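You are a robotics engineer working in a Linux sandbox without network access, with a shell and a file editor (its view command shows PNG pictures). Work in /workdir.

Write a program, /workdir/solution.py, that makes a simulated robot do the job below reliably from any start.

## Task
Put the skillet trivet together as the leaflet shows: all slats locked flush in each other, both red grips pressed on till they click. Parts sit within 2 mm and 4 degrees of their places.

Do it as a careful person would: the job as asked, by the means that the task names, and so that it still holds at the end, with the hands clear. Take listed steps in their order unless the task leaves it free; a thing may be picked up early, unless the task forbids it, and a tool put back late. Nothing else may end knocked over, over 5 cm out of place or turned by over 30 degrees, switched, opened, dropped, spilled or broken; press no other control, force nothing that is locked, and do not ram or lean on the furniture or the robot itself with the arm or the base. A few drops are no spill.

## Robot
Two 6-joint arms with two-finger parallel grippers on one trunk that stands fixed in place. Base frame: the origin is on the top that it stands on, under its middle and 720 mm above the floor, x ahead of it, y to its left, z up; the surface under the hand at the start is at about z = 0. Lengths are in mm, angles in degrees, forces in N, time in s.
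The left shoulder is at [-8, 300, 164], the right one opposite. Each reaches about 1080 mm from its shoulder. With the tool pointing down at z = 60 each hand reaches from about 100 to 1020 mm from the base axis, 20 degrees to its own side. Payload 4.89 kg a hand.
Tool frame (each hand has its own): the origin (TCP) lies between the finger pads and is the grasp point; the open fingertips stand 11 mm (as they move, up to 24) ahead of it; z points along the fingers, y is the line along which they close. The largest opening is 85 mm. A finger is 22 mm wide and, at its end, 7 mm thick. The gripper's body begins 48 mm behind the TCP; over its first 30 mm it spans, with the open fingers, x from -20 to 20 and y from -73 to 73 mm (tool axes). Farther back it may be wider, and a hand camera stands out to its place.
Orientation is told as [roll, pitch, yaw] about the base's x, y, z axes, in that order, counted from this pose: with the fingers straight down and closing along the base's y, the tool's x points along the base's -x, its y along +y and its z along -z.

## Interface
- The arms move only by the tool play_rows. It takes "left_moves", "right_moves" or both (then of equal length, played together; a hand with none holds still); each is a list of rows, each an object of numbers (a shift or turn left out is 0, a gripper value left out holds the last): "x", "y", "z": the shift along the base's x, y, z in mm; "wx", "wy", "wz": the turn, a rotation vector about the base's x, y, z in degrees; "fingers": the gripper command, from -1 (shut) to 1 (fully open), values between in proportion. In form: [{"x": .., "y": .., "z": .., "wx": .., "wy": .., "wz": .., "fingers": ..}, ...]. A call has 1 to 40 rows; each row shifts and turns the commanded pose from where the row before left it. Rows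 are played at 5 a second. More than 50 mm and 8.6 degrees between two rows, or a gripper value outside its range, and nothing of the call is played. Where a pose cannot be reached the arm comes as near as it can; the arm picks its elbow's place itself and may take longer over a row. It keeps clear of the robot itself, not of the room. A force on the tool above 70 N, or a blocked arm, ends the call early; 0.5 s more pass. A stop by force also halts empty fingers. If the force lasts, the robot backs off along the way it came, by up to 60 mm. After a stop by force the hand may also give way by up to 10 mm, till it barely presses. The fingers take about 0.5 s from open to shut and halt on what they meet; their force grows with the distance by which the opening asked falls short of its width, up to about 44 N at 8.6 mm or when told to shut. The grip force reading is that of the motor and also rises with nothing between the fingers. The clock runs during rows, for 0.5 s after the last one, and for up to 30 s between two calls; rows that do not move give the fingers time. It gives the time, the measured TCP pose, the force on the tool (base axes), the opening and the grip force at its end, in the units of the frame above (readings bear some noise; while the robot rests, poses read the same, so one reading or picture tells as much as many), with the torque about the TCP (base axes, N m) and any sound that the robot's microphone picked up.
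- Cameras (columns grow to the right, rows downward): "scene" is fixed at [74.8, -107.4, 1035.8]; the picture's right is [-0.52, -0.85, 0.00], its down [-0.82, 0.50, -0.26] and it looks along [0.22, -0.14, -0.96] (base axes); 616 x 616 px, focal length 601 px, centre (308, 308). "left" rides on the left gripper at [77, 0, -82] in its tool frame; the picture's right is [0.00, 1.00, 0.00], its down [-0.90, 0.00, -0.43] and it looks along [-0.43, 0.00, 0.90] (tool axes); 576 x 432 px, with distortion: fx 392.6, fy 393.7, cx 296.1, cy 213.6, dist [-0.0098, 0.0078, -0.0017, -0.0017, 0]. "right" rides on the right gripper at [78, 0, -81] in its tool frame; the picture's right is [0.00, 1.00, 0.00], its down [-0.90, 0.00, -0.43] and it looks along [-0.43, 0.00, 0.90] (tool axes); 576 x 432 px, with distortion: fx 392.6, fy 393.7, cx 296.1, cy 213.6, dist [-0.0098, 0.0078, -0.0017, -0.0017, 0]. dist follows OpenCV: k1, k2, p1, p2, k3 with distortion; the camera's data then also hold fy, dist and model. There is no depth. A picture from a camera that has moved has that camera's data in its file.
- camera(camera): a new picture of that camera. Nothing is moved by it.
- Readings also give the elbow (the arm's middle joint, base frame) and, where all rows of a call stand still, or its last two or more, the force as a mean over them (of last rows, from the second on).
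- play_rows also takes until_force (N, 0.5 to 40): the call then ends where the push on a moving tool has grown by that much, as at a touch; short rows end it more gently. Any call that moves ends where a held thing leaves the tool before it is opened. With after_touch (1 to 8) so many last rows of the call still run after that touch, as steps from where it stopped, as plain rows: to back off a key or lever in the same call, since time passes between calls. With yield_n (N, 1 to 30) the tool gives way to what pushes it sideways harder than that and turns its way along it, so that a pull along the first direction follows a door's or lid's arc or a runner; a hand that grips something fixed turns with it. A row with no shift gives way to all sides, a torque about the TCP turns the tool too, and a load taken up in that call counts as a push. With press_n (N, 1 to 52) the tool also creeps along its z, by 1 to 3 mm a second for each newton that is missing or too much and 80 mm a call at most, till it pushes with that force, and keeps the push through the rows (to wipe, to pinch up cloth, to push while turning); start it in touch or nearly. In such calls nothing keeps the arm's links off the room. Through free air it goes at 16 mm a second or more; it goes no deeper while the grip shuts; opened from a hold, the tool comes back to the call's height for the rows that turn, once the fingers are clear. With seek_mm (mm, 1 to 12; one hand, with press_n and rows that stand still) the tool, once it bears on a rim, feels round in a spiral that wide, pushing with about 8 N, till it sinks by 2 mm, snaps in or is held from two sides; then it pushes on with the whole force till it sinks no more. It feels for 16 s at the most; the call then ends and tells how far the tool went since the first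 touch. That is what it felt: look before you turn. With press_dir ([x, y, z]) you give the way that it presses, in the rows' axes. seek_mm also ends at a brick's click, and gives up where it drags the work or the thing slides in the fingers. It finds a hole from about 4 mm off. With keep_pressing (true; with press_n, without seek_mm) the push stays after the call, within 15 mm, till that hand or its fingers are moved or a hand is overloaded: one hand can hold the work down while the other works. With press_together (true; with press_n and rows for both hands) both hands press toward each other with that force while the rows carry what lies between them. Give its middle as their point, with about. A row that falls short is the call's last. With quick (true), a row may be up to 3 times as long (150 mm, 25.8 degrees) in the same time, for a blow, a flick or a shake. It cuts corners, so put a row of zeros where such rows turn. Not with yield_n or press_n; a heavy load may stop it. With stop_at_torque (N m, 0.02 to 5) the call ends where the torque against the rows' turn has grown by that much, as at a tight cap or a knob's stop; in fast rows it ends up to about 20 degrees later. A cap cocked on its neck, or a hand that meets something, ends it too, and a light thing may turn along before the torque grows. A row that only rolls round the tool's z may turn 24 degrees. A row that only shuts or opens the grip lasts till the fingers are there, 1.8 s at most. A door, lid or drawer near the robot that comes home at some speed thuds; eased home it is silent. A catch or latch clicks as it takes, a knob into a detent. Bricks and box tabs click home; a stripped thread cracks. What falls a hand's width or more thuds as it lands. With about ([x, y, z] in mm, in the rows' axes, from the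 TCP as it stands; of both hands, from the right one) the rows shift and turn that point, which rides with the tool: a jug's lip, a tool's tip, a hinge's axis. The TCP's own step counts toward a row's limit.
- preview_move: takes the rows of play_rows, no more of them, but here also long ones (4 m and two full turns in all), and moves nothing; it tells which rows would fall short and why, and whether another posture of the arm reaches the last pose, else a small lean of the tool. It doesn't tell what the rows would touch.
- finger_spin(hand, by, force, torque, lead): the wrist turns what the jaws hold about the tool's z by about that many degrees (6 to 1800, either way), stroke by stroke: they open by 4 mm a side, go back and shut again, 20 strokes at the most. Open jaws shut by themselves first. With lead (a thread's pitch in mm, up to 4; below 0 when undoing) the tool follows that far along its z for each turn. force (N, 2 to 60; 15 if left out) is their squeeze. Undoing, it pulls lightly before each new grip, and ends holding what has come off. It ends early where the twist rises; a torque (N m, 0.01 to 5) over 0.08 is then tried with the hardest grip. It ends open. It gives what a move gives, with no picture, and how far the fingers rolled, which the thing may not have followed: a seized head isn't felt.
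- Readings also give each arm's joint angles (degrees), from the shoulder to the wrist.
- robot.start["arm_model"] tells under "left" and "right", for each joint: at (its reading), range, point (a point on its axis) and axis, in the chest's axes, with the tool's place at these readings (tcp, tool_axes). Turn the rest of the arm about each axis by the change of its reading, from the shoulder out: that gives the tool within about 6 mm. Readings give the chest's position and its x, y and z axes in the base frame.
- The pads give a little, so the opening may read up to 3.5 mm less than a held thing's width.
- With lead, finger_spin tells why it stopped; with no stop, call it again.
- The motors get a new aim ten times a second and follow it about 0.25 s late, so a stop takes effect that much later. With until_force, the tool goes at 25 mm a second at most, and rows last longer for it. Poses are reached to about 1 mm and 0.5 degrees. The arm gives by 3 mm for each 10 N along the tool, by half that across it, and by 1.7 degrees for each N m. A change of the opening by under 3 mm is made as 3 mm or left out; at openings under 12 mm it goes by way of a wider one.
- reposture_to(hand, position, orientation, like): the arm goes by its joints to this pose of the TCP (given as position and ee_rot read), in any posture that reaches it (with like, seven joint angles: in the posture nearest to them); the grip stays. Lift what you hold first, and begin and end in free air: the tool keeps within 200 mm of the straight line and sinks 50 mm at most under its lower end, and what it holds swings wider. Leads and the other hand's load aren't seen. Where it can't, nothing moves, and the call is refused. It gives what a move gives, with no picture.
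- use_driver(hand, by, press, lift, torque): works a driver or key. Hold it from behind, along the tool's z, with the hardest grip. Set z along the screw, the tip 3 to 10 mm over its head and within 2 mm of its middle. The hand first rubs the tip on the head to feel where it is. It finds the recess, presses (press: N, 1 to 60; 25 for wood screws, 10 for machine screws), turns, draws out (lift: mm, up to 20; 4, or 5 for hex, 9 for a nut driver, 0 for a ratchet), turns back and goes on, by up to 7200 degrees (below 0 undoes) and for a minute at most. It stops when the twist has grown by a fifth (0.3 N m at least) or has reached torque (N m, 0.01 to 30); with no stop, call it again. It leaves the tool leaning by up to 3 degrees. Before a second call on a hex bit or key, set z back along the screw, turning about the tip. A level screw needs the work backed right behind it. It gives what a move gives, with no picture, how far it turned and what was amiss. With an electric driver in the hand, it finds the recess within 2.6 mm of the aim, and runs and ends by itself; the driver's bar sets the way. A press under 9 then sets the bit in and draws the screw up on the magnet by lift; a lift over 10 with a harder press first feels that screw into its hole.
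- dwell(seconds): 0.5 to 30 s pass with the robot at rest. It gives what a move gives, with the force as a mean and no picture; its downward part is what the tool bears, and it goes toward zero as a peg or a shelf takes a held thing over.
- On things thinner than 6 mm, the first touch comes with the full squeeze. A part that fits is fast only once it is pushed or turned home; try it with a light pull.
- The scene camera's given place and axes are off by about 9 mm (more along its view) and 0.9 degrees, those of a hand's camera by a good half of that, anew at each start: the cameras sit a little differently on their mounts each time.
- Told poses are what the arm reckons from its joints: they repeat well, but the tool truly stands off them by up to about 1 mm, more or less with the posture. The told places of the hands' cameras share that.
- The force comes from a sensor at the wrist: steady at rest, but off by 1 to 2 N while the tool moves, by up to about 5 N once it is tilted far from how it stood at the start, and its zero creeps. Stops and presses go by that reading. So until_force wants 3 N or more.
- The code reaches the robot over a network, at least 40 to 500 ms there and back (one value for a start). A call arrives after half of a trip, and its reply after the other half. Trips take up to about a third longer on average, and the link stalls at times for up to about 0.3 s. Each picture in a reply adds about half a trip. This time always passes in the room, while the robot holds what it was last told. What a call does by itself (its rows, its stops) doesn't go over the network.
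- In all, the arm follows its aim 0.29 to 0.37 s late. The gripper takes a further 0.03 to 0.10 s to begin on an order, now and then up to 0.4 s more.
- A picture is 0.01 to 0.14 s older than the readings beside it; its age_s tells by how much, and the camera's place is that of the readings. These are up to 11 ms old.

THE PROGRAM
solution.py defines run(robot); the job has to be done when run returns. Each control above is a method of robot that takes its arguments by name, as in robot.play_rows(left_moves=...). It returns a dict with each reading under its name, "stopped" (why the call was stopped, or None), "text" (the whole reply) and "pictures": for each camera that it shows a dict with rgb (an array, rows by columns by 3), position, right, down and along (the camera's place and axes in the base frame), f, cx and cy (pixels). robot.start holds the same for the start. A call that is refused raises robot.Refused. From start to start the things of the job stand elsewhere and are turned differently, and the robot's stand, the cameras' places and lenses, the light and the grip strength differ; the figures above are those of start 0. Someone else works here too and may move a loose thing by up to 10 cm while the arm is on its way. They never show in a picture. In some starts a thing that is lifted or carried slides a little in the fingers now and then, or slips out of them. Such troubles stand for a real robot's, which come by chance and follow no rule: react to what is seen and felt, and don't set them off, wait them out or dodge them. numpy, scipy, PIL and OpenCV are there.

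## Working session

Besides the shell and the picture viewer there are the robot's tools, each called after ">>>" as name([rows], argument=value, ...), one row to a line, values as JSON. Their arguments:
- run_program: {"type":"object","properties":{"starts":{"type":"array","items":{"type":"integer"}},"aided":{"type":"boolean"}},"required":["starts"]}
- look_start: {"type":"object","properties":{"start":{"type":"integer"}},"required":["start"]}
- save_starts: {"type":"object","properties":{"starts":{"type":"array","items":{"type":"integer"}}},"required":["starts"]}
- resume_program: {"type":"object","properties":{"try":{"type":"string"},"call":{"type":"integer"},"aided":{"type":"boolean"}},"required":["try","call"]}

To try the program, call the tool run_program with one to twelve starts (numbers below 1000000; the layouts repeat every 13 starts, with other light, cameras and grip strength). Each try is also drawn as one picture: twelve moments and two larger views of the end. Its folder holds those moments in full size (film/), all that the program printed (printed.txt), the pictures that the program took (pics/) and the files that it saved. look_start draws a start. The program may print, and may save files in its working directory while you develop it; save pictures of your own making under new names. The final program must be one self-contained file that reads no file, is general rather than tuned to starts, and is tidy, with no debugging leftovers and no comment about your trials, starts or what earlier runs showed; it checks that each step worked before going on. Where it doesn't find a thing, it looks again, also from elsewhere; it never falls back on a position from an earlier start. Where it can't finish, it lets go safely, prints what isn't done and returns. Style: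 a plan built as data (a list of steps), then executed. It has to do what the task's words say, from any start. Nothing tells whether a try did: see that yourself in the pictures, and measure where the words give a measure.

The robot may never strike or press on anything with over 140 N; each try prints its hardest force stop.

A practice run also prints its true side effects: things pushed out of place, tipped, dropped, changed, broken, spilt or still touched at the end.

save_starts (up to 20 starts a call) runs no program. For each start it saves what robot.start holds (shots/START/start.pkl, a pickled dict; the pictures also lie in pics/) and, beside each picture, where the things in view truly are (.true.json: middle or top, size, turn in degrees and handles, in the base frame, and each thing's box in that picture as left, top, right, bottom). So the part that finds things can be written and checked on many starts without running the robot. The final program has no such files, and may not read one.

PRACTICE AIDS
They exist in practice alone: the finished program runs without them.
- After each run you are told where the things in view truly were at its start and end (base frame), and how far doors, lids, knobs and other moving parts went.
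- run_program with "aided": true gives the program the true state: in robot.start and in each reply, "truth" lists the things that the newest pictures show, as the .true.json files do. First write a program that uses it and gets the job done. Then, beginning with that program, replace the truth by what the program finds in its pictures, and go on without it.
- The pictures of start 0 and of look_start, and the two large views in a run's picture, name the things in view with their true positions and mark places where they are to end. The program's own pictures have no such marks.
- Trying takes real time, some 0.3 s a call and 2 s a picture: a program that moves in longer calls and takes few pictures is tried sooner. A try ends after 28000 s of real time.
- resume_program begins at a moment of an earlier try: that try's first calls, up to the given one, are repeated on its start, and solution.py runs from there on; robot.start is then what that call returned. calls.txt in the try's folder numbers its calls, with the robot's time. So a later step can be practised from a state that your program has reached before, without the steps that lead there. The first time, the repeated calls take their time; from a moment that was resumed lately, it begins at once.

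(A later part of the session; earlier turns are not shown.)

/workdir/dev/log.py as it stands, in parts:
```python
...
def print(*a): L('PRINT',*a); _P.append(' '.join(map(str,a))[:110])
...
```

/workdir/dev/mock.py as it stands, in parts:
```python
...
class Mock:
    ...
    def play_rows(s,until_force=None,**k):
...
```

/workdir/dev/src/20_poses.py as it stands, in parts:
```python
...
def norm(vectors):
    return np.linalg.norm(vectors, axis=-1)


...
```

>>> resume_program(try="013_start8", call=463, aided=true)

```text
start 8: the program ran to its end; ended at 792 s after 31 calls; force stops 0; side effects: tv grip0 is still touched; picture: runs/017_start8/film.png
truly, at the start (base frame, mm): trivet plate middle [287.0, -320.0, 10.0], turned -1.0 degrees; short pale slat middle [230.0, 0.0, 11.0], turned -97.0 degrees; short dark slat middle [317.0, -551.0, 11.0], turned -84.0 degrees; long pale slat middle [270.0, -611.0, 11.0], turned -91.0 degrees; long dark slat middle [185.0, -32.0, 11.0], turned -92.0 degrees; long pale slat middle [302.0, -47.0, 11.0], turned -106.0 degrees; long dark slat middle [240.0, -604.0, 11.0], turned -90.0 degrees; long pale slat middle [379.0, -611.0, 11.0], turned -81.0 degrees; long dark slat middle [381.0, -66.0, 11.0], turned -93.0 degrees; long pale slat middle [532.0, 12.0, 11.0], turned 8.0 degrees; long dark slat middle [552.0, -532.0, 11.0], turned -22.0 degrees; short pale slat middle [125.0, -588.0, 11.0], turned 162.0 degrees; short dark slat middle [96.0, 51.0, 11.0], turned -64.0 degrees; trivet grip middle [445.0, -74.0, 10.0], turned 6.0 degrees; trivet grip middle [551.0, -607.0, 10.0], turned -96.0 degrees; pillar middle [427.0, 170.0, 75.0], turned -90.0 degrees
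truly, at the end (base frame, mm): trivet plate middle [287.0, -320.0, 10.0], turned -1.0 degrees; short pale slat middle [286.0, -405.0, 19.0], turned 179.0 degrees; short dark slat middle [202.0, -319.0, 19.0], turned -91.0 degrees; long pale slat middle [288.0, -269.0, 19.0], turned -1.0 degrees; long dark slat middle [270.0, -320.0, 19.0], turned -91.0 degrees; long pale slat middle [287.0, -371.0, 19.0], turned 179.0 degrees; long dark slat middle [304.0, -320.0, 19.0], turned 89.0 degrees; long pale slat middle [287.0, -337.0, 19.0], turned 179.0 degrees; long dark slat middle [236.0, -319.0, 19.0], turned -91.0 degrees; long pale slat middle [287.0, -303.0, 19.0], turned 179.0 degrees; long dark slat middle [338.0, -320.0, 19.0], turned -91.0 degrees; short pale slat middle [288.0, -235.0, 19.0], turned 179.0 degrees; short dark slat middle [372.0, -321.0, 19.0], turned 90.0 degrees; trivet grip middle [167.0, -250.0, 75.0], turned -73.0 degrees; trivet grip middle [551.0, -607.0, 10.0], turned -96.0 degrees; thick washer middle [202.0, 148.0, 3.0], turned -90.0 degrees
as is [145.4, -289.9, 80.4] [-0.4, 19.9, 89.6] F [3.6 2.9 0.4] line(tool) [ 27.7 -32.7  33.4] [-0.6 -0.8 -0.3] base [ 178.1 -328.7   58.6]
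45 up [128.0, -313.5, 125.1] [-0.2, 19.9, 89.4] F [2.2 3.4 0.5] line(tool) [  1.5 -24.8  30.3] [-0.7 -0.5 -0.4] base [ 152.1 -326.    97.9]
level [145.9, -300.0, 105.7] [-0.1, -0.1, 89.5] F [3.2 2.7 0.1] line(tool) [ 27.  -23.6  15.6] [-0.7 -0.8 -0. ] base [ 168.8 -328.4   90.3]
turned no touch [157.7, -280.8, 106.2] 
turned no touch [159.9, -278.4, 106.3] 
turned no touch [148.7, -291.6, 106.5]
```

```bash
cd /workdir; cat > solution.py <<'E'
import numpy as np
def run(robot):
    S={'x':0.0}; st={'p':np.array(robot.start['left_position'])}
    def go(rows,**k):
        r=robot.play_rows(left_moves=rows,**k); st['p']=np.array(r['left_position']); return r
    row=lambda v:dict(zip('xyz',map(float,v)))
    def to(*p):
        d=np.array(p)-st['p']; n=int(np.linalg.norm(d)/20)+1; go([row(d/n)]*n+[S])
    def probe(p0,d,n):
        to(*p0); r=go([row(2*np.array(d))]*n,until_force=3.5); p=st['p']
        print(d,'touch' if 'asked' in (r['stopped'] or '') else 'free','side x %.1f end y %.1f under z %.1f'%(p[0]-11-60,p[1]-66.8+420,p[2]-34.3))
        to(*p0)
    to(155,-280,80.3)
    for z in (80,66,56,95,110,120): probe((156,-292,z),(-1,0,0),14)
    to(156,-292,80); probe((158,-312,80),(-1,0,0),12); probe((158,-332,80),(-1,0,0),12)
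    to(158,-262,80)
    for x in (135,115,90): probe((x,-262,80),(0,-1,0),18)
    to(135,-262,140); probe((132,-298,140),(0,0,-1),25)
E
```

```text
(no output)
```

>>> resume_program(try="013_start8", call=463, aided=true)

```text
start 8: the program ran to its end; ended at 789 s after 40 calls; force stops 0; side effects: tv grip0 is still touched; picture: runs/018_start8/film.png
truly, at the start (base frame, mm): trivet plate middle [287.0, -320.0, 10.0], turned -1.0 degrees; short pale slat middle [230.0, 0.0, 11.0], turned -97.0 degrees; short dark slat middle [317.0, -551.0, 11.0], turned -84.0 degrees; long pale slat middle [270.0, -611.0, 11.0], turned -91.0 degrees; long dark slat middle [185.0, -32.0, 11.0], turned -92.0 degrees; long pale slat middle [302.0, -47.0, 11.0], turned -106.0 degrees; long dark slat middle [240.0, -604.0, 11.0], turned -90.0 degrees; long pale slat middle [379.0, -611.0, 11.0], turned -81.0 degrees; long dark slat middle [381.0, -66.0, 11.0], turned -93.0 degrees; long pale slat middle [532.0, 12.0, 11.0], turned 8.0 degrees; long dark slat middle [552.0, -532.0, 11.0], turned -22.0 degrees; short pale slat middle [125.0, -588.0, 11.0], turned 162.0 degrees; short dark slat middle [96.0, 51.0, 11.0], turned -64.0 degrees; trivet grip middle [445.0, -74.0, 10.0], turned 6.0 degrees; trivet grip middle [551.0, -607.0, 10.0], turned -96.0 degrees; pillar middle [427.0, 170.0, 75.0], turned -90.0 degrees
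truly, at the end (base frame, mm): trivet plate middle [287.0, -320.0, 10.0], turned -1.0 degrees; short pale slat middle [286.0, -405.0, 19.0], turned 179.0 degrees; short dark slat middle [202.0, -319.0, 19.0], turned -91.0 degrees; long pale slat middle [288.0, -269.0, 19.0], turned -1.0 degrees; long dark slat middle [270.0, -320.0, 19.0], turned -91.0 degrees; long pale slat middle [287.0, -371.0, 19.0], turned 179.0 degrees; long dark slat middle [304.0, -320.0, 19.0], turned 89.0 degrees; long pale slat middle [287.0, -337.0, 19.0], turned 179.0 degrees; long dark slat middle [236.0, -319.0, 19.0], turned -91.0 degrees; long pale slat middle [287.0, -303.0, 19.0], turned 179.0 degrees; long dark slat middle [338.0, -320.0, 19.0], turned -91.0 degrees; short pale slat middle [288.0, -235.0, 19.0], turned 179.0 degrees; short dark slat middle [372.0, -321.0, 19.0], turned 90.0 degrees; trivet grip middle [131.0, -325.0, 117.0], turned -1.0 degrees; trivet grip middle [551.0, -607.0, 10.0], turned -96.0 degrees
(-1, 0, 0) touch side x 74.7 end y 61.6 under z 46.7
(-1, 0, 0) touch side x 74.8 end y 61.3 under z 31.7
(-1, 0, 0) touch side x 74.8 end y 61.1 under z 22.1
(-1, 0, 0) touch side x 74.4 end y 61.4 under z 60.5
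(-1, 0, 0) free side x 56.9 end y 61.0 under z 75.7
(-1, 0, 0) free side x 56.6 end y 61.4 under z 85.7
(-1, 0, 0) touch side x 78.0 end y 41.4 under z 45.1
(-1, 0, 0) touch side x 88.1 end y 21.1 under z 45.3
(0, -1, 0) touch side x 64.6 end y 77.5 under z 45.3
(0, -1, 0) touch side x 44.8 end y 87.8 under z 45.2
(0, -1, 0) touch side x 19.0 end y 89.5 under z 45.0
(0, 0, -1) touch side x 61.3 end y 54.5 under z 72.0
```

```bash
cd /workdir; wc -l dev/src/*.py; cat dev/ed.py; cat dev/build.py
```

```text
    63 dev/src/10_head.py
    89 dev/src/20_poses.py
   212 dev/src/30_shapes.py
    98 dev/src/40_body.py
   108 dev/src/50_view.py
   134 dev/src/60_fit.py
   171 dev/src/65_find.py
   100 dev/src/70_track.py
    82 dev/src/72_room.py
   141 dev/src/74_arm.py
   161 dev/src/76_planner.py
   153 dev/src/80_scene.py
   192 dev/src/82_survey.py
    82 dev/src/84_strays.py
   247 dev/src/85_handling.py
   198 dev/src/88_handler.py
   139 dev/src/90_job.py
    43 dev/src/99_run.py
  2413 total
def sub(f,*pairs):
    import glob
    f=glob.glob('/workdir/dev/src/'+f+'*')[0] if not f.endswith('.py') else f
    s=open(f).read()
    for a,b in zip(pairs[::2],pairs[1::2]):
        assert a in s,(f,a)
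        s=s.replace(a,b)
    open(f,'w').write(s)
def between(f,a,b,new):
    import glob
    f=glob.glob('/workdir/dev/src/'+f+'*')[0] if not f.endswith('.py') else f
    s=open(f).read(); i=s.index(a); j=s.index(b,i) if b else len(s)
    open(f,'w').write(s[:i]+new+s[j:])
"""build.py [dev-file ...]: concatenates dev/src (+ dev files) into solution.py"""
import sys,glob
def source(extra=()):
    return '\n\n'.join(open(f).read().rstrip('\n')+'\n' for f in sorted(glob.glob('/workdir/dev/src/*.py'))+list(extra))
if __name__=='__main__':
    open('/workdir/solution.py','w').write(source(['/workdir/dev/'+a for a in sys.argv[1:]]))
```

```bash
cd /workdir/dev/src; cat 10_head.py 20_poses.py 30_shapes.py 40_body.py
```

```text
"""Puts the skillet trivet together with the two arms, guided by the hand cameras.

Lengths are in mm and forces in N; poses are 4 x 4 matrices in the base frame.
"""
from collections import deque
from dataclasses import dataclass, field, replace
from functools import lru_cache
from itertools import chain, islice, product

import cv2
import numpy as np
from scipy import ndimage
from scipy.sparse.csgraph import dijkstra
from scipy.spatial import ConvexHull
from scipy.spatial.distance import cdist
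from scipy.spatial.transform import Rotation

# ---------------------------------------------------------------- the kit and the plan

PITCH = 34.0            # from one notch to the next
NOTCH = 12.4            # width of a notch
CHAMFER = 0.6           # how far under its top a slat's eased cross edges seem to lie
PLATE_RADIUS = 130.0
PLATE_TOP = 8.0
TAB_END = 158.0         # from the plate's middle to the end of a tab
TAB_SIDE = 49.0
PEG_LINE = 143.0        # from the plate's middle to a pair of pegs
PEG_SIDE = 25.0
GRIP_ROUNDING = 4.0


@dataclass(frozen=True)
class Kind:
    name: str
    colour: str
    size: tuple


LONG_PALE = Kind("long pale slat", "pale", (212.0, 12.0, 22.0))
SHORT_PALE = Kind("short pale slat", "pale", (148.0, 12.0, 22.0))
LONG_DARK = Kind("long dark slat", "dark", (212.0, 12.0, 22.0))
SHORT_DARK = Kind("short dark slat", "dark", (148.0, 12.0, 22.0))
GRIP = Kind("red grip", "red", (80.0, 22.0, 20.0))
PLATE = Kind("plate", "grey", (2 * TAB_END, 2 * PLATE_RADIUS, PLATE_TOP))
SEAT = Kind("seat for the end of a pale slat", "grey", (16.0, 20.0, 10.0))
PEG = Kind("peg", "grey", (7.0, 7.0, 11.0))
PART_KINDS = (LONG_PALE, SHORT_PALE, LONG_DARK, SHORT_DARK, GRIP)


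@dataclass(frozen=True)
class Slot:
    """A part's place on the plate, whose x runs from tab to tab."""
    kind: Kind
    x: float
    y: float
    yaw: float


INNER = [k * PITCH for k in (-1.5, -0.5, 0.5, 1.5)]
OUTER = [k * PITCH for k in (-2.5, 2.5)]
SLOTS = ([Slot(LONG_PALE, 0, y, 0) for y in INNER] + [Slot(SHORT_PALE, 0, y, 0) for y in OUTER]
         + [Slot(LONG_DARK, x, 0, 90) for x in INNER] + [Slot(SHORT_DARK, x, 0, 90) for x in OUTER]
         + [Slot(GRIP, x, 0, 90) for x in (-PEG_LINE, PEG_LINE)])
# ---------------------------------------------------------------- poses

UP = np.array([0.0, 0.0, 1.0])
FINGERS_DOWN = np.diag([-1.0, 1.0, -1.0, 1.0])


def shift(x=0.0, y=0.0, z=0.0):
    pose = np.eye(4)
    pose[:3, 3] = x, y, z
    return pose


def turn(axes, degrees):
    pose = np.eye(4)
    pose[:3, :3] = Rotation.from_euler(axes, degrees, degrees=True).as_matrix()
    return pose


def level_pose(x, y, z, yaw):
    return shift(x, y, z) @ turn("z", yaw)


def tool_poses(positions, angles):
    """Tool poses (n, 4, 4) for positions and [roll, pitch, yaw] as the robot tells them."""
    poses = np.tile(np.eye(4), (len(positions), 1, 1))
    poses[:, :3, :3], poses[:, :3, 3] = Rotation.from_euler("xyz", angles, degrees=True).as_matrix(), positions
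    return poses @ FINGERS_DOWN


def tool_angles(poses):
    return Rotation.from_matrix((poses @ FINGERS_DOWN)[..., :3, :3]).as_euler("xyz", degrees=True)


def twist_pose(twist):
    """The pose for a shift (mm) and a rotation vector (degrees)."""
    pose = shift(*twist[:3])
    pose[:3, :3] = Rotation.from_rotvec(twist[3:], degrees=True).as_matrix()
    return pose


def pose_twist(pose):
    return np.r_[pose[:3, 3], Rotation.from_matrix(pose[:3, :3]).as_rotvec(degrees=True)]


def inverse(pose):
    return np.linalg.inv(pose)


def place(pose, points):
    return points @ pose[:3, :3].T + pose[:3, 3]


def place_each(poses, points):
    """The points (m, 3) in each of the poses (n, 4, 4)."""
    return points @ poses[:, :3, :3].transpose(0, 2, 1) + poses[:, None, :3, 3]


def heading(pose):
    return np.degrees(np.arctan2(pose[1, 0], pose[0, 0]))


def wrapped(degrees, period=360.0):
    return (degrees + period / 2) % period - period / 2


def norm(vectors):
    return np.linalg.norm(vectors, axis=-1)


def unit(vectors):
    return vectors / (norm(vectors)[..., None] + 1e-9)


def dot(a, b):
    return (a * b).sum(-1)


def box_corners(low, high):
    return np.array(list(product(*zip(low, high))), float)


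def box_distance(beyond):
    """Signed distance from a box, given how far a point lies beyond its faces along each axis."""
    return norm(np.maximum(beyond, 0)) + np.minimum(beyond.max(-1), 0)


def slot_pose(slot):
    """Where a seated part's middle lies, counted from the plate's middle."""
    return level_pose(slot.x, slot.y, (PLATE_TOP + slot.kind.size[2]) / 2, slot.yaw)
# ---------------------------------------------------------------- what the things look like

UPRIGHT, ON_SIDE, UPSIDE_DOWN = 0, 90, 180      # a part's roll about its length
WARM, RIM, RED, TOOTH, CONTRAST = range(5)      # the picture channel that falls at an edge; the last may also rise


def half_size(kind, roll):
    length, width, height = kind.size
    return np.array([length, height, width] if roll == ON_SIDE else kind.size) / 2


@dataclass
class Edges:
    """Points on a thing's outline, each with its tangent and the way out of the thing."""
    points: np.ndarray
    tangents: np.ndarray
    outward: np.ndarray
    channel: np.ndarray
    weight: np.ndarray      # share of one independent reading
    end: np.ndarray         # -1 or 1 on the thing's two ends, else 0
    slack: np.ndarray       # mm by which shadows may blur the edge

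    @staticmethod
    def along(points, outward, channel, readings, end=0, slack=0.0):
        count = len(points)
        outward = np.broadcast_to(np.asarray(outward, float), (count, 3))
        return Edges(points, unit(np.gradient(points, axis=0)), outward, np.full(count, channel),
                     np.full(count, readings / count), np.full(count, end), np.full(count, slack))

    @staticmethod
    def line(start, stop, outward, *rest):
        count = max(4, int(norm(np.subtract(stop, start)) / 3.5))
        return Edges.along(np.linspace(start, stop, count), outward, *rest)

    @staticmethod
    def joined(pieces):
        return Edges(*(np.concatenate(column) for column in zip(*(vars(p).values() for p in pieces))))

    def only(self, keep):
        return Edges(*(column[keep] for column in vars(self).values()))

    def moved(self, pose):
        axes = pose[:3, :3].T
        return replace(self, points=place(pose, self.points), tangents=self.tangents @ axes, outward=self.outward @ axes)


def teeth(kind):
    """From where to where each tooth of a slat runs."""
    half = kind.size[0] / 2
    notches = [x for x in sorted(INNER + OUTER) if abs(x) < half]
    return list(zip([-half] + [x + NOTCH / 2 for x in notches], [x - NOTCH / 2 for x in notches] + [half]))


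def notches_up(kind, roll):
    return (kind.colour, roll) in (("pale", UPRIGHT), ("dark", UPSIDE_DOWN))


@lru_cache(None)
def slat_edges(kind, roll, facing=0):
    """The edges of the faces that a slat turns upward, and the foot of the end (-1 or 1) that faces the camera."""
    half, side, top = half_size(kind, roll)
    lines = [((facing * half, -3, CHAMFER - top), (facing * half, 3, CHAMFER - top), (facing, 0, 0), WARM, 1, facing, 0.5)
             ] if facing else []
    if roll == ON_SIDE:
        comb = -1 if kind.colour == "pale" else 1
        lines.append(((3 - half, -comb * side, top), (half - 3, -comb * side, top), (0, -comb, 0), WARM, 3))
        for a, b in teeth(kind):
            lines.append(((a + 3, comb * side, top), (b - 3, comb * side, top), (0, comb, 0), WARM, 0.5))
            for x, way in ((a, -1), (b, 1)):
                if abs(x) == half:
                    lines.append(((x, 3 - side, top), (x, side - 3, top), (way, 0, 0), WARM, 1, way))
                else:
                    lines.append(((x, comb * 3, top), (x, comb * 8, top), (way, 0, 0), WARM, 0.2))
            if b < half:
                lines.append(((b + 3, 0, top), (b + NOTCH - 3, 0, top), (0, comb, 0), WARM, 0.2))
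    else:
        for a, b in teeth(kind) if notches_up(kind, roll) else [(-half, half)]:
            for way in (-1, 1):
                lines.append(((a + 3, way * side, top), (b - 3, way * side, top), (0, way, 0), WARM,
                              3 * (b - a) / (2 * half)))
            for x, way in ((a, -1), (b, 1)):
                reading = (WARM, 1, way, 0.3) if abs(x) == half else (TOOTH, 0.1)
                lines.append(((x, -3, top - CHAMFER), (x, 3, top - CHAMFER), (way, 0, 0), *reading))
    return Edges.joined([Edges.line(*line) for line in lines])


def grip_edges(roll, eye):
    """The outline of the rounded grip as it is seen from eye, in the grip's own axes."""
    core = half_size(GRIP, roll) - GRIP_ROUNDING
    pieces = []
    for axis, first, second in ((0, 1, 2), (1, 0, 2), (2, 0, 1)):
        for a, b in product((-1, 1), repeat=2):
            middle = np.zeros(3)
            middle[[first, second]] = a * core[first], b * core[second]
            sight = eye - middle
            if (a * sight[first] > 0) == (b * sight[second] > 0):
                continue
            tangent = np.eye(3)[axis]
            outward = unit(np.cross(tangent, sight))
            outward *= np.sign(outward @ middle)
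            middle += GRIP_ROUNDING * outward
            reach = tangent * (core[axis] - 1)
            readings, end = (2.5, 0) if axis == 0 else (1.0 if axis == 1 else 0.2, a)
            slack = (0.6 if axis == 0 else 0.0) if axis != 2 and middle[2] > 0 else 3.0
            pieces.append(Edges.line(middle - reach, middle + reach, outward, RED, readings, end, slack))
    return Edges.joined(pieces)


@lru_cache(None)
def rim_edges():
    """The upper rim of the plate: two arcs and two slightly tapered tabs."""
    top, end = PLATE_TOP / 2 - 0.4, TAB_END - 0.5
    angles = np.radians(np.arange(25, 156, 1.5))
    radial = np.c_[np.cos(angles), np.sin(angles), 0 * angles]
    pieces = []
    for way in (-1, 1):
        pieces.append(Edges.along(way * PLATE_RADIUS * radial + top * UP, way * radial, RIM, 8))
        pieces.append(Edges.line((way * end, -34, top), (way * end, 34, top), (way, 0, 0), RIM, 2.5, way))
        for side in (-1, 1):
            pieces.append(Edges.line((way * 126, side * 48.2, top), (way * 147, side * 45.2, top),
                                     (way * 0.14, side, 0), RIM, 1, way))
    return Edges.joined(pieces)


def plate_outline(margin=0.0):
    """The plate's disc and its bar of tabs as two convex polygons."""
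    angles = np.radians(np.arange(0, 360, 10))
    disc = (PLATE_RADIUS + margin) * np.c_[np.cos(angles), np.sin(angles), 0 * angles]
    bar = np.array([TAB_END + margin, TAB_SIDE + margin, PLATE_TOP / 2])
    return disc, box_corners(-bar, bar)


@dataclass(eq=False)
class Thing:
    """A part or the plate; its pose has x along its length and z up."""
    kind: Kind
    pose: np.ndarray
    roll: int = UPRIGHT
    filled: list = field(default_factory=list)      # the plate's slots that hold a part

    @property
    def half(self):
        return half_size(self.kind, self.roll)

    @property
    def middle(self):
        return self.pose[:3, 3]

    def at(self, pose):
        return Thing(self.kind, pose, self.roll, self.filled)

    def seated(self, slot):
        return Thing(slot.kind, self.pose @ slot_pose(slot))

    def blocks(self):
        """The boxes that may hide something or be in the way."""
        return [self.seated(slot) for slot in self.filled] if self.kind == PLATE else [self]

    def solids(self):
        """All of the thing that a finger may meet."""
        if self.kind != PLATE:
            return [self]
        studs = [Slot(SEAT, way * (slot.kind.size[0] / 2 - 4), slot.y, 0)
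                 for slot in SLOTS if slot.kind.colour == "pale" for way in (-1, 1)]
        studs += [Slot(PEG, x * PEG_LINE, y * PEG_SIDE, 0) for x, y in product((-1, 1), repeat=2)]
        return [self] + [self.seated(slot) for slot in studs + self.filled]

    def corners(self, margin=0.0):
        return place(self.pose, box_corners(-self.half - margin, self.half + margin))

    def top(self):
        """Points spread over the thing's upper face, well inside its outline."""
        if self.kind == PLATE:
            return place(self.pose, np.concatenate([share * plate_outline()[0] for share in (0.55, 0.9)]))
        along = np.linspace(4 - self.half[0], self.half[0] - 4, 21)
        return place(self.pose, np.c_[along, 0 * along, 0 * along + self.half[2]])

    def overlaps(self, other):
        return np.mean(self.distance(other.top()) < 3) > 0.25

    def distance(self, points):
        """Signed distance of points from a part's box, or from the plate's disc and tabs."""
        own = np.abs(place(inverse(self.pose), points))
        if self.kind != PLATE:
            return box_distance(own - self.half)
        disc = np.stack([norm(own[..., :2]) - PLATE_RADIUS, own[..., 2] - self.half[2]], -1)
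        return np.minimum(box_distance(disc), box_distance(own - (TAB_END, TAB_SIDE, self.half[2])))

    def hides(self, eye, points):
        """Which of the points lie behind the thing's box, seen from eye."""
        into = inverse(self.pose)
        start, ray = place(into, points), place(into, eye) - place(into, points)
        ray = np.where(np.abs(ray) < 1e-6, 1e-6, ray)
        a, b = (-self.half - start) / ray, (self.half - start) / ray
        return np.maximum(np.minimum(a, b).max(-1), 0) < np.minimum(np.maximum(a, b).min(-1), 1)

    def edges(self, eye):
        """The edges that a camera at eye can measure, in the base frame."""
        own_eye = place(inverse(self.pose), eye)
        if self.kind == GRIP:
            return grip_edges(self.roll, own_eye).moved(self.pose)
        if self.kind != PLATE:
            facing = int(np.sign(own_eye[0])) if abs(own_eye[0]) > self.half[0] + 0.08 * own_eye[2] else 0
            edges = slat_edges(self.kind, self.roll, facing).moved(self.pose)
            among_pale = self.kind.colour == "dark" and self.middle[2] > self.half[2] + PLATE_TOP / 2
            return replace(edges, channel=np.full_like(edges.channel, CONTRAST)) if among_pale else edges
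        rim = rim_edges()
        wall_shows = dot(unit(own_eye - rim.points), rim.outward) > 0
        rim = replace(rim, points=rim.points - np.outer(wall_shows, PLATE_TOP * UP), slack=1.5 * wall_shows)
        slats = [slat_edges(slot.kind, UPRIGHT).moved(slot_pose(slot))
                 for slot in self.filled if slot.kind.colour == "pale"]
        return Edges.joined([rim] + slats).moved(self.pose)
# ---------------------------------------------------------------- the robot's own shape

UPPER_ARM, FOREARM, WRIST_OFFSET, WRIST_LINK, TOOL_LENGTH = 425.0, 392.0, 134.0, 100.0, 242.0
JOINT_LOW = np.array([-165.0, -90.0, 14.0, -62.0, 20.0, -170.0])
JOINT_HIGH = np.array([165.0, 108.0, 157.0, 268.0, 160.0, 170.0])
FULLY_OPEN = 85.0
BASE_LINKS = ("foot", "column")
TRUNK_LINKS = ("column", "shoulder", "upper")
WRIST_LINKS = ("wrist 1", "wrist 2", "wrist 3")
OUTER_LINKS = ("elbow", "forearm") + WRIST_LINKS
MOVING_LINKS = ("shoulder", "upper") + OUTER_LINKS


def finger_reach(gap):
    """How far the fingertips stand ahead of the TCP."""
    return np.sqrt(57.5 ** 2 - (gap / 2 - 5.6) ** 2) - 33.3


def finger_boxes(gap):
    """Corners of the boxes that hold the fingers and their links, in the tool frame."""
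    tip, inner = finger_reach(gap), gap / 2
    pad = box_corners((-11, inner, tip - 40), (11, inner + 8, tip))
    joint = box_corners((-10, inner + 2, tip - 56), (10, inner + 14, tip - 42))
    back = np.r_[joint, box_corners((-8, inner + 6, tip - 14), (8, inner + 13, tip - 12))]
    links = np.r_[joint, box_corners((-10, inner + 14, tip - 58), (10, inner + 32, tip - 45)),
                  box_corners((-16, 0, -90), (16, 64, -76))]
    return [box * (1, way, 1) for box in (pad, back, links) for way in (-1, 1)]


@lru_cache(64)
def hand_spheres(gap):
    """Rows of (x, y, z, radius) in the tool frame that fill the fingers, the gripper and its camera."""
    tip, inner = finger_reach(gap), gap / 2
    finger = [(x, inner + 3.6, tip - z, 3.6) for x in (-7.5, 7.5) for z in (3.6, 14)]
    finger += [(0, inner + 7, tip - 26, 11), (0, inner + 17, tip - 47, 18), (0, 50, -76, 21), (0, 24, -70, 26)]
    body = [(0, 0, -105, 42), (0, 0, -145, 42), (80, 0, -95, 32), (50, 0, -125, 30)]
    return np.array([(x, way * y, z, r) for x, y, z, r in finger for way in (-1, 1)] + body)


def segment_distance(points, start, stop):
    """Distances of points (n, m, 3) from one segment (n, 3) for each n."""
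    along = (stop - start)[:, None]
    offset = points - start[:, None]
    return norm(offset - np.clip(dot(offset, along) / dot(along, along), 0, 1)[..., None] * along)


class Linkage:
    """The joint angles and the links of one arm for a batch of tool poses."""

    def __init__(self, shoulder, tools):
        mirror = np.array([1.0, -np.sign(shoulder[1]), 1.0])
        shoulder = shoulder * mirror
        across, ahead = tools[:, :3, 0] * mirror, tools[:, :3, 2] * mirror
        wrist = tools[:, :3, 3] * mirror - TOOL_LENGTH * ahead
        reach = wrist - shoulder
        radius = norm(reach[:, :2])
        swing = np.arctan2(reach[:, 1], reach[:, 0]) - np.arcsin(WRIST_OFFSET / np.maximum(radius, WRIST_OFFSET))
        out = np.c_[np.cos(swing), np.sin(swing), 0 * swing]
        side = np.cross(UP, out)
        link = unit(np.cross(ahead, side))
        r, z = dot(reach - WRIST_LINK * link, out), (reach - WRIST_LINK * link)[:, 2]
        cosine = np.clip((r * r + z * z - UPPER_ARM ** 2 - FOREARM ** 2) / (2 * UPPER_ARM * FOREARM), -1, 1)
        bend = np.arccos(cosine)
        lean = np.arctan2(r, z) - np.arctan2(FOREARM * np.sin(bend), UPPER_ARM + FOREARM * cosine)
        pitch = np.degrees(lean + bend - np.arctan2(dot(link, out), link[:, 2])) + 90
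        spin = np.arctan2(dot(across, np.cross(link, ahead)), -dot(across, link))
        self.angles = np.c_[wrapped(np.degrees(swing)), np.degrees(lean), np.degrees(bend), wrapped(pitch - 103) + 103,
                            np.degrees(np.arccos(np.clip(dot(ahead, side), -1, 1))), np.degrees(spin)]
        self.slack = np.minimum(np.minimum(self.angles - JOINT_LOW, JOINT_HIGH - self.angles).min(1),
                                radius - WRIST_OFFSET - 25)

        axis = np.broadcast_to(shoulder, wrist.shape)
        upper = out * np.sin(lean)[:, None] + UP * np.cos(lean)[:, None]
        root, elbow = axis + 138 * side, axis + 7 * side + UPPER_ARM * upper
        middle = wrist - WRIST_LINK * link
        first = middle - 127 * side
        capsules = {"foot": (axis - 164 * UP, axis - 120 * UP, 76), "column": (axis - 100 * UP, axis + 20 * UP, 60),
                    "shoulder": (root - 100 * side, root + 20 * side, 60), "upper": (root, root + 400 * upper, 52),
                    "elbow": (elbow - 10 * side, elbow + 140 * side, 60), "forearm": (elbow, first, 42),
                    "wrist 1": (first - 20 * side, first + 120 * side, 42),
                    "wrist 2": (middle - 10 * link, middle + 110 * link, 42),
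                    "wrist 3": (wrist - 20 * ahead, wrist + 60 * ahead, 42)}
        self.capsules = {name: (a * mirror, b * mirror, r) for name, (a, b, r) in capsules.items()}

    def spheres(self, names=None):
        """Centres (n, m, 3) and radii (m) that fill the named links."""
        centres, radii = [], []
        for name in names or self.capsules:
            start, stop, radius = self.capsules[name]
            count = 2 + int(norm(stop[0] - start[0]) / 60)
            centres.append(np.linspace(start, stop, count, axis=1))
            radii += [radius] * count
        return np.concatenate(centres, 1), np.array(radii, float)

    def clearance(self, centres, radii, names=None):
        """The least gap between spheres (n, m, 3) and the named links."""
        return np.min([(segment_distance(centres, start, stop) - radii - radius).min(1)
                       for start, stop, radius in map(self.capsules.get, names or self.capsules)], axis=0)
```

```bash
cd /workdir/dev/src; cat 90_job.py 99_run.py
```

```text
# ---------------------------------------------------------------- putting the trivet together

NUDGE = (1.5, 1.5, 0.7)     # by how much fitting a part may shift the plate
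FLUSH = 2.0                 # a seated part's top is felt within this of its height
DOWNWARD = [0.0, 0.0, -1.0]


class Job:
    """The robot's skills for this job. Each raises Trouble where it didn't work, and can then be begun again."""

    def __init__(self, robot):
        self.readings = dict(robot.start, snapped=False)
        self.arms = [Arm(robot, hand, self.readings) for hand in HANDS]
        room = Room(self.arms)
        self.planner, self.scene = Planner(self.arms, room), Scene(self.arms, room)
        self.survey = Survey(self.arms, self.planner, self.scene)
        self.handler = Handler(self.arms, self.planner, self.scene, self.survey)
        self.chooser, self.plate = self.handler.chooser, self.scene.plate

    def need(self, name, last_place, found):
        """Looks for a thing unless it is found already."""
        if not (found() or self.survey.search_near(last_place, found) or self.survey.search_all(found)):
            raise Trouble(f"no {name} is to be seen")

    def need_plate(self):
        self.need("plate", self.plate.middle, lambda: self.scene.plate_known)

    def fetch(self, slot):
        """Gets a part for the slot into a hand that can fit it, by way of a free spot if need be."""
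        for tried in range(6):
            self.handler.gather()
            self.need_plate()
            self.need(slot.kind.name, self.plate.middle, lambda: self.scene.loose(slot.kind))
            target, parts = self.plate.seated(slot), self.scene.loose(slot.kind)
            upright = [part for part in parts if part.roll == UPRIGHT]
            way = self.handler.pick(sorted((way for part in upright for way in self.chooser.fittings(part, target)),
                                           key=lambda way: way.cost))
            if way is not None and way.arm.load.roll == UPRIGHT:
                return way.arm
            if way is not None:
                self.handler.set_down(way.arm, known=slot.kind == GRIP)
            elif not (any(self.handler.stage(part, target) for part in upright)
                      or any(self.handler.turn_over(part) for part in parts if part not in upright)
                      or tried % 2 and any(self.handler.clear_away(part) for part in parts)):
                self.survey.look_round(parts[0].middle)
        raise Trouble(f"no arm can bring a {slot.kind.name} to its place")

    def aim(self, arm, slot):
        """Lines the held part up over its slot by sight, and returns the tool pose that seats it."""
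        seen_from_afar = False
        for _ in range(5):
            if not self.handler.carry(arm, self.plate.seated(slot)):
                raise Trouble("the slot is out of this arm's reach")
            view = self.scene.develop(self.scene.shoot(arm))
            if self.scene.watch_plate(view, arm.held(view.tool)) or seen_from_afar and self.scene.plate_known:
                target = Thing(slot.kind, self.scene.seen(view, self.plate) @ slot_pose(slot))
                put = self.handler.put_at(arm, target.pose)
                error = step_between(arm.tool, lifted(put, target))
                if norm(error[:3]) < 5 and norm(error[3:]) < 3:
                    arm.settle(lifted(put, target))
                    return put
            else:
                view = self.survey.inspect([arm], place(self.plate.pose, rim_edges().points[::6]), (150, 200))
                seen_from_afar = self.scene.watch_plate(view, arm.held(view.tool)) is not None
                if not seen_from_afar:
                    self.scene.lose(self.plate)
                    raise Trouble("the plate isn't where it lay")
        raise Trouble(f"the {slot.kind.name} doesn't line up with its slot")

    def insert(self, arm, slot):
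        """Lowers the held part into its slot as far as the fingers can follow, and lets go."""
        put = self.aim(arm, slot)
        depth = put[2, 3] + (CLUTTER + 1 - lowest_tip(put, arm.gap) if slot.kind.colour == "dark" else -1.5)
        self.readings["snapped"] = False
        short = arm.lower(depth, force=12)
        self.scene.tracker.put(self.plate, NUDGE)
        if short > (6.5 if slot.kind == GRIP else 5.0):
            raise Trouble(f"the {slot.kind.name} didn't go into its slot")
        self.handler.release(arm, 10)

    def press(self, slot):
        """Presses the part home with shut fingers; returns the arm that did if it is felt to be flush, else None."""
        part = self.plate.seated(slot)
        for arm, touch in self.chooser.presses(part):
            arm.grip(0)
            if self.planner.travel(arm, shift(z=19) @ touch, then=[touch]):
                break
        else:
            raise Trouble(f"no hand can get to the {slot.kind.name}")
        for force in (20, 40) if slot.kind == GRIP else (15,):
            arm.lower(touch[2, 3] - 20, force, step=2)
            if self.readings["snapped"]:
                break
        if slot.kind == GRIP and not self.readings["snapped"]:
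            arm.play([STILL] * 15, press_n=52, press_dir=DOWNWARD)
        for steps in (3, 6):
            if slot.kind.colour == "dark" and 6 < arm.tool[2, 3] - touch[2, 3] < 14:
                strokes = np.outer([1.5] * steps + [-1.5] * 2 * steps + [1.5] * steps, part.pose[:3, 0])
                arm.play(list(map(as_row, strokes)), press_n=6, press_dir=DOWNWARD)
                arm.lower(touch[2, 3] - 20, 10, step=2)
        proud = arm.tool[2, 3] - touch[2, 3]
        arm.rise(touch[2, 3] + max(proud, 0) + 30)
        self.scene.tracker.put(self.plate, NUDGE)
        return arm if -2 * FLUSH < proud < FLUSH else None

    def doubtful(self, slots, arms):
        """Those of the slots that no picture shows with the part in its place."""
        for _ in range(3):
            if slots:
                parts = [self.plate.seated(slot) for slot in slots]
                rim = place(self.plate.pose, rim_edges().points[::6])
                view = self.survey.inspect(arms, np.concatenate([rim] + [part.top() for part in parts]), (180, 230))
                if self.plate in self.scene.watch(view, [part for part, slot in zip(parts, slots)
                                                         if slot not in self.plate.filled]):
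                    slots = [slot for slot in slots if not self.scene.shows_seated(view, slot)]
        return slots

    def seat(self, slot):
        """Gets a part into the slot and makes sure that it is home."""
        self.need_plate()
        target = self.plate.seated(slot)
        left_there = any(part.kind == slot.kind and norm(part.middle - target.middle) < 45 for part in self.scene.lost)
        seen = left_there and not self.doubtful([slot], self.arms)
        if not seen:
            self.insert(self.fetch(slot), slot)
        arm = self.press(slot)
        heard, self.readings["snapped"] = self.readings["snapped"] and slot.kind == GRIP, False
        if arm is None or not (seen or heard) and self.doubtful([slot], [arm]):
            self.handler.gather()
            raise Trouble(f"the {slot.kind.name} isn't flush in its slot")
        self.scene.fill(slot)

    def look_over(self):
        """Makes sure that the upper parts are all in their places, and takes the hands away."""
        self.need_plate()
        slots = self.doubtful([slot for slot in SLOTS if slot.kind.colour != "pale"], self.arms)
        self.planner.part_arms()
        if slots:
            raise Trouble("not seen in place: " + ", ".join(slot.kind.name for slot in slots))
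# ---------------------------------------------------------------- the plan

@dataclass
class Step:
    name: str
    action: object
    arguments: tuple = ()
    tries: int = 3


def make_plan(job):
    return [Step("find the plate", job.survey.find_plate),
            *(Step(f"look at the room on the {arm.hand}", job.survey.look_aside, (arm,)) for arm in job.arms),
            *(Step(f"calibrate the {arm.hand} camera", job.survey.calibrate, (arm,)) for arm in job.arms),
            Step("look behind the plate", job.survey.look_past_plate),
            Step("find the parts", job.survey.find_parts),
            *(Step(f"seat part {number}, a {slot.kind.name}", job.seat, (slot,), 9)
              for number, slot in enumerate(SLOTS, 1)),
            Step("look the trivet over", job.look_over)]


def attempt(job, step, refused):
    """Does the step, beginning again after any trouble, and tells whether it worked."""
    for tried in range(step.tries):
        try:
            if tried:
                job.handler.recover()
            step.action(*step.arguments)
            return True
        except (Trouble, refused) as trouble:
            print(f"{step.name}: {trouble}")
    return False


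def run(robot):
    job = Job(robot)
    plan = make_plan(job)
    for done, step in enumerate(plan):
        if not attempt(job, step, robot.Refused):
            attempt(job, Step("let go and take the hands away", job.handler.recover), robot.Refused)
            print("Not done:", "; ".join(left.name for left in plan[done:]))
            return
    print("The trivet is put together.")
```

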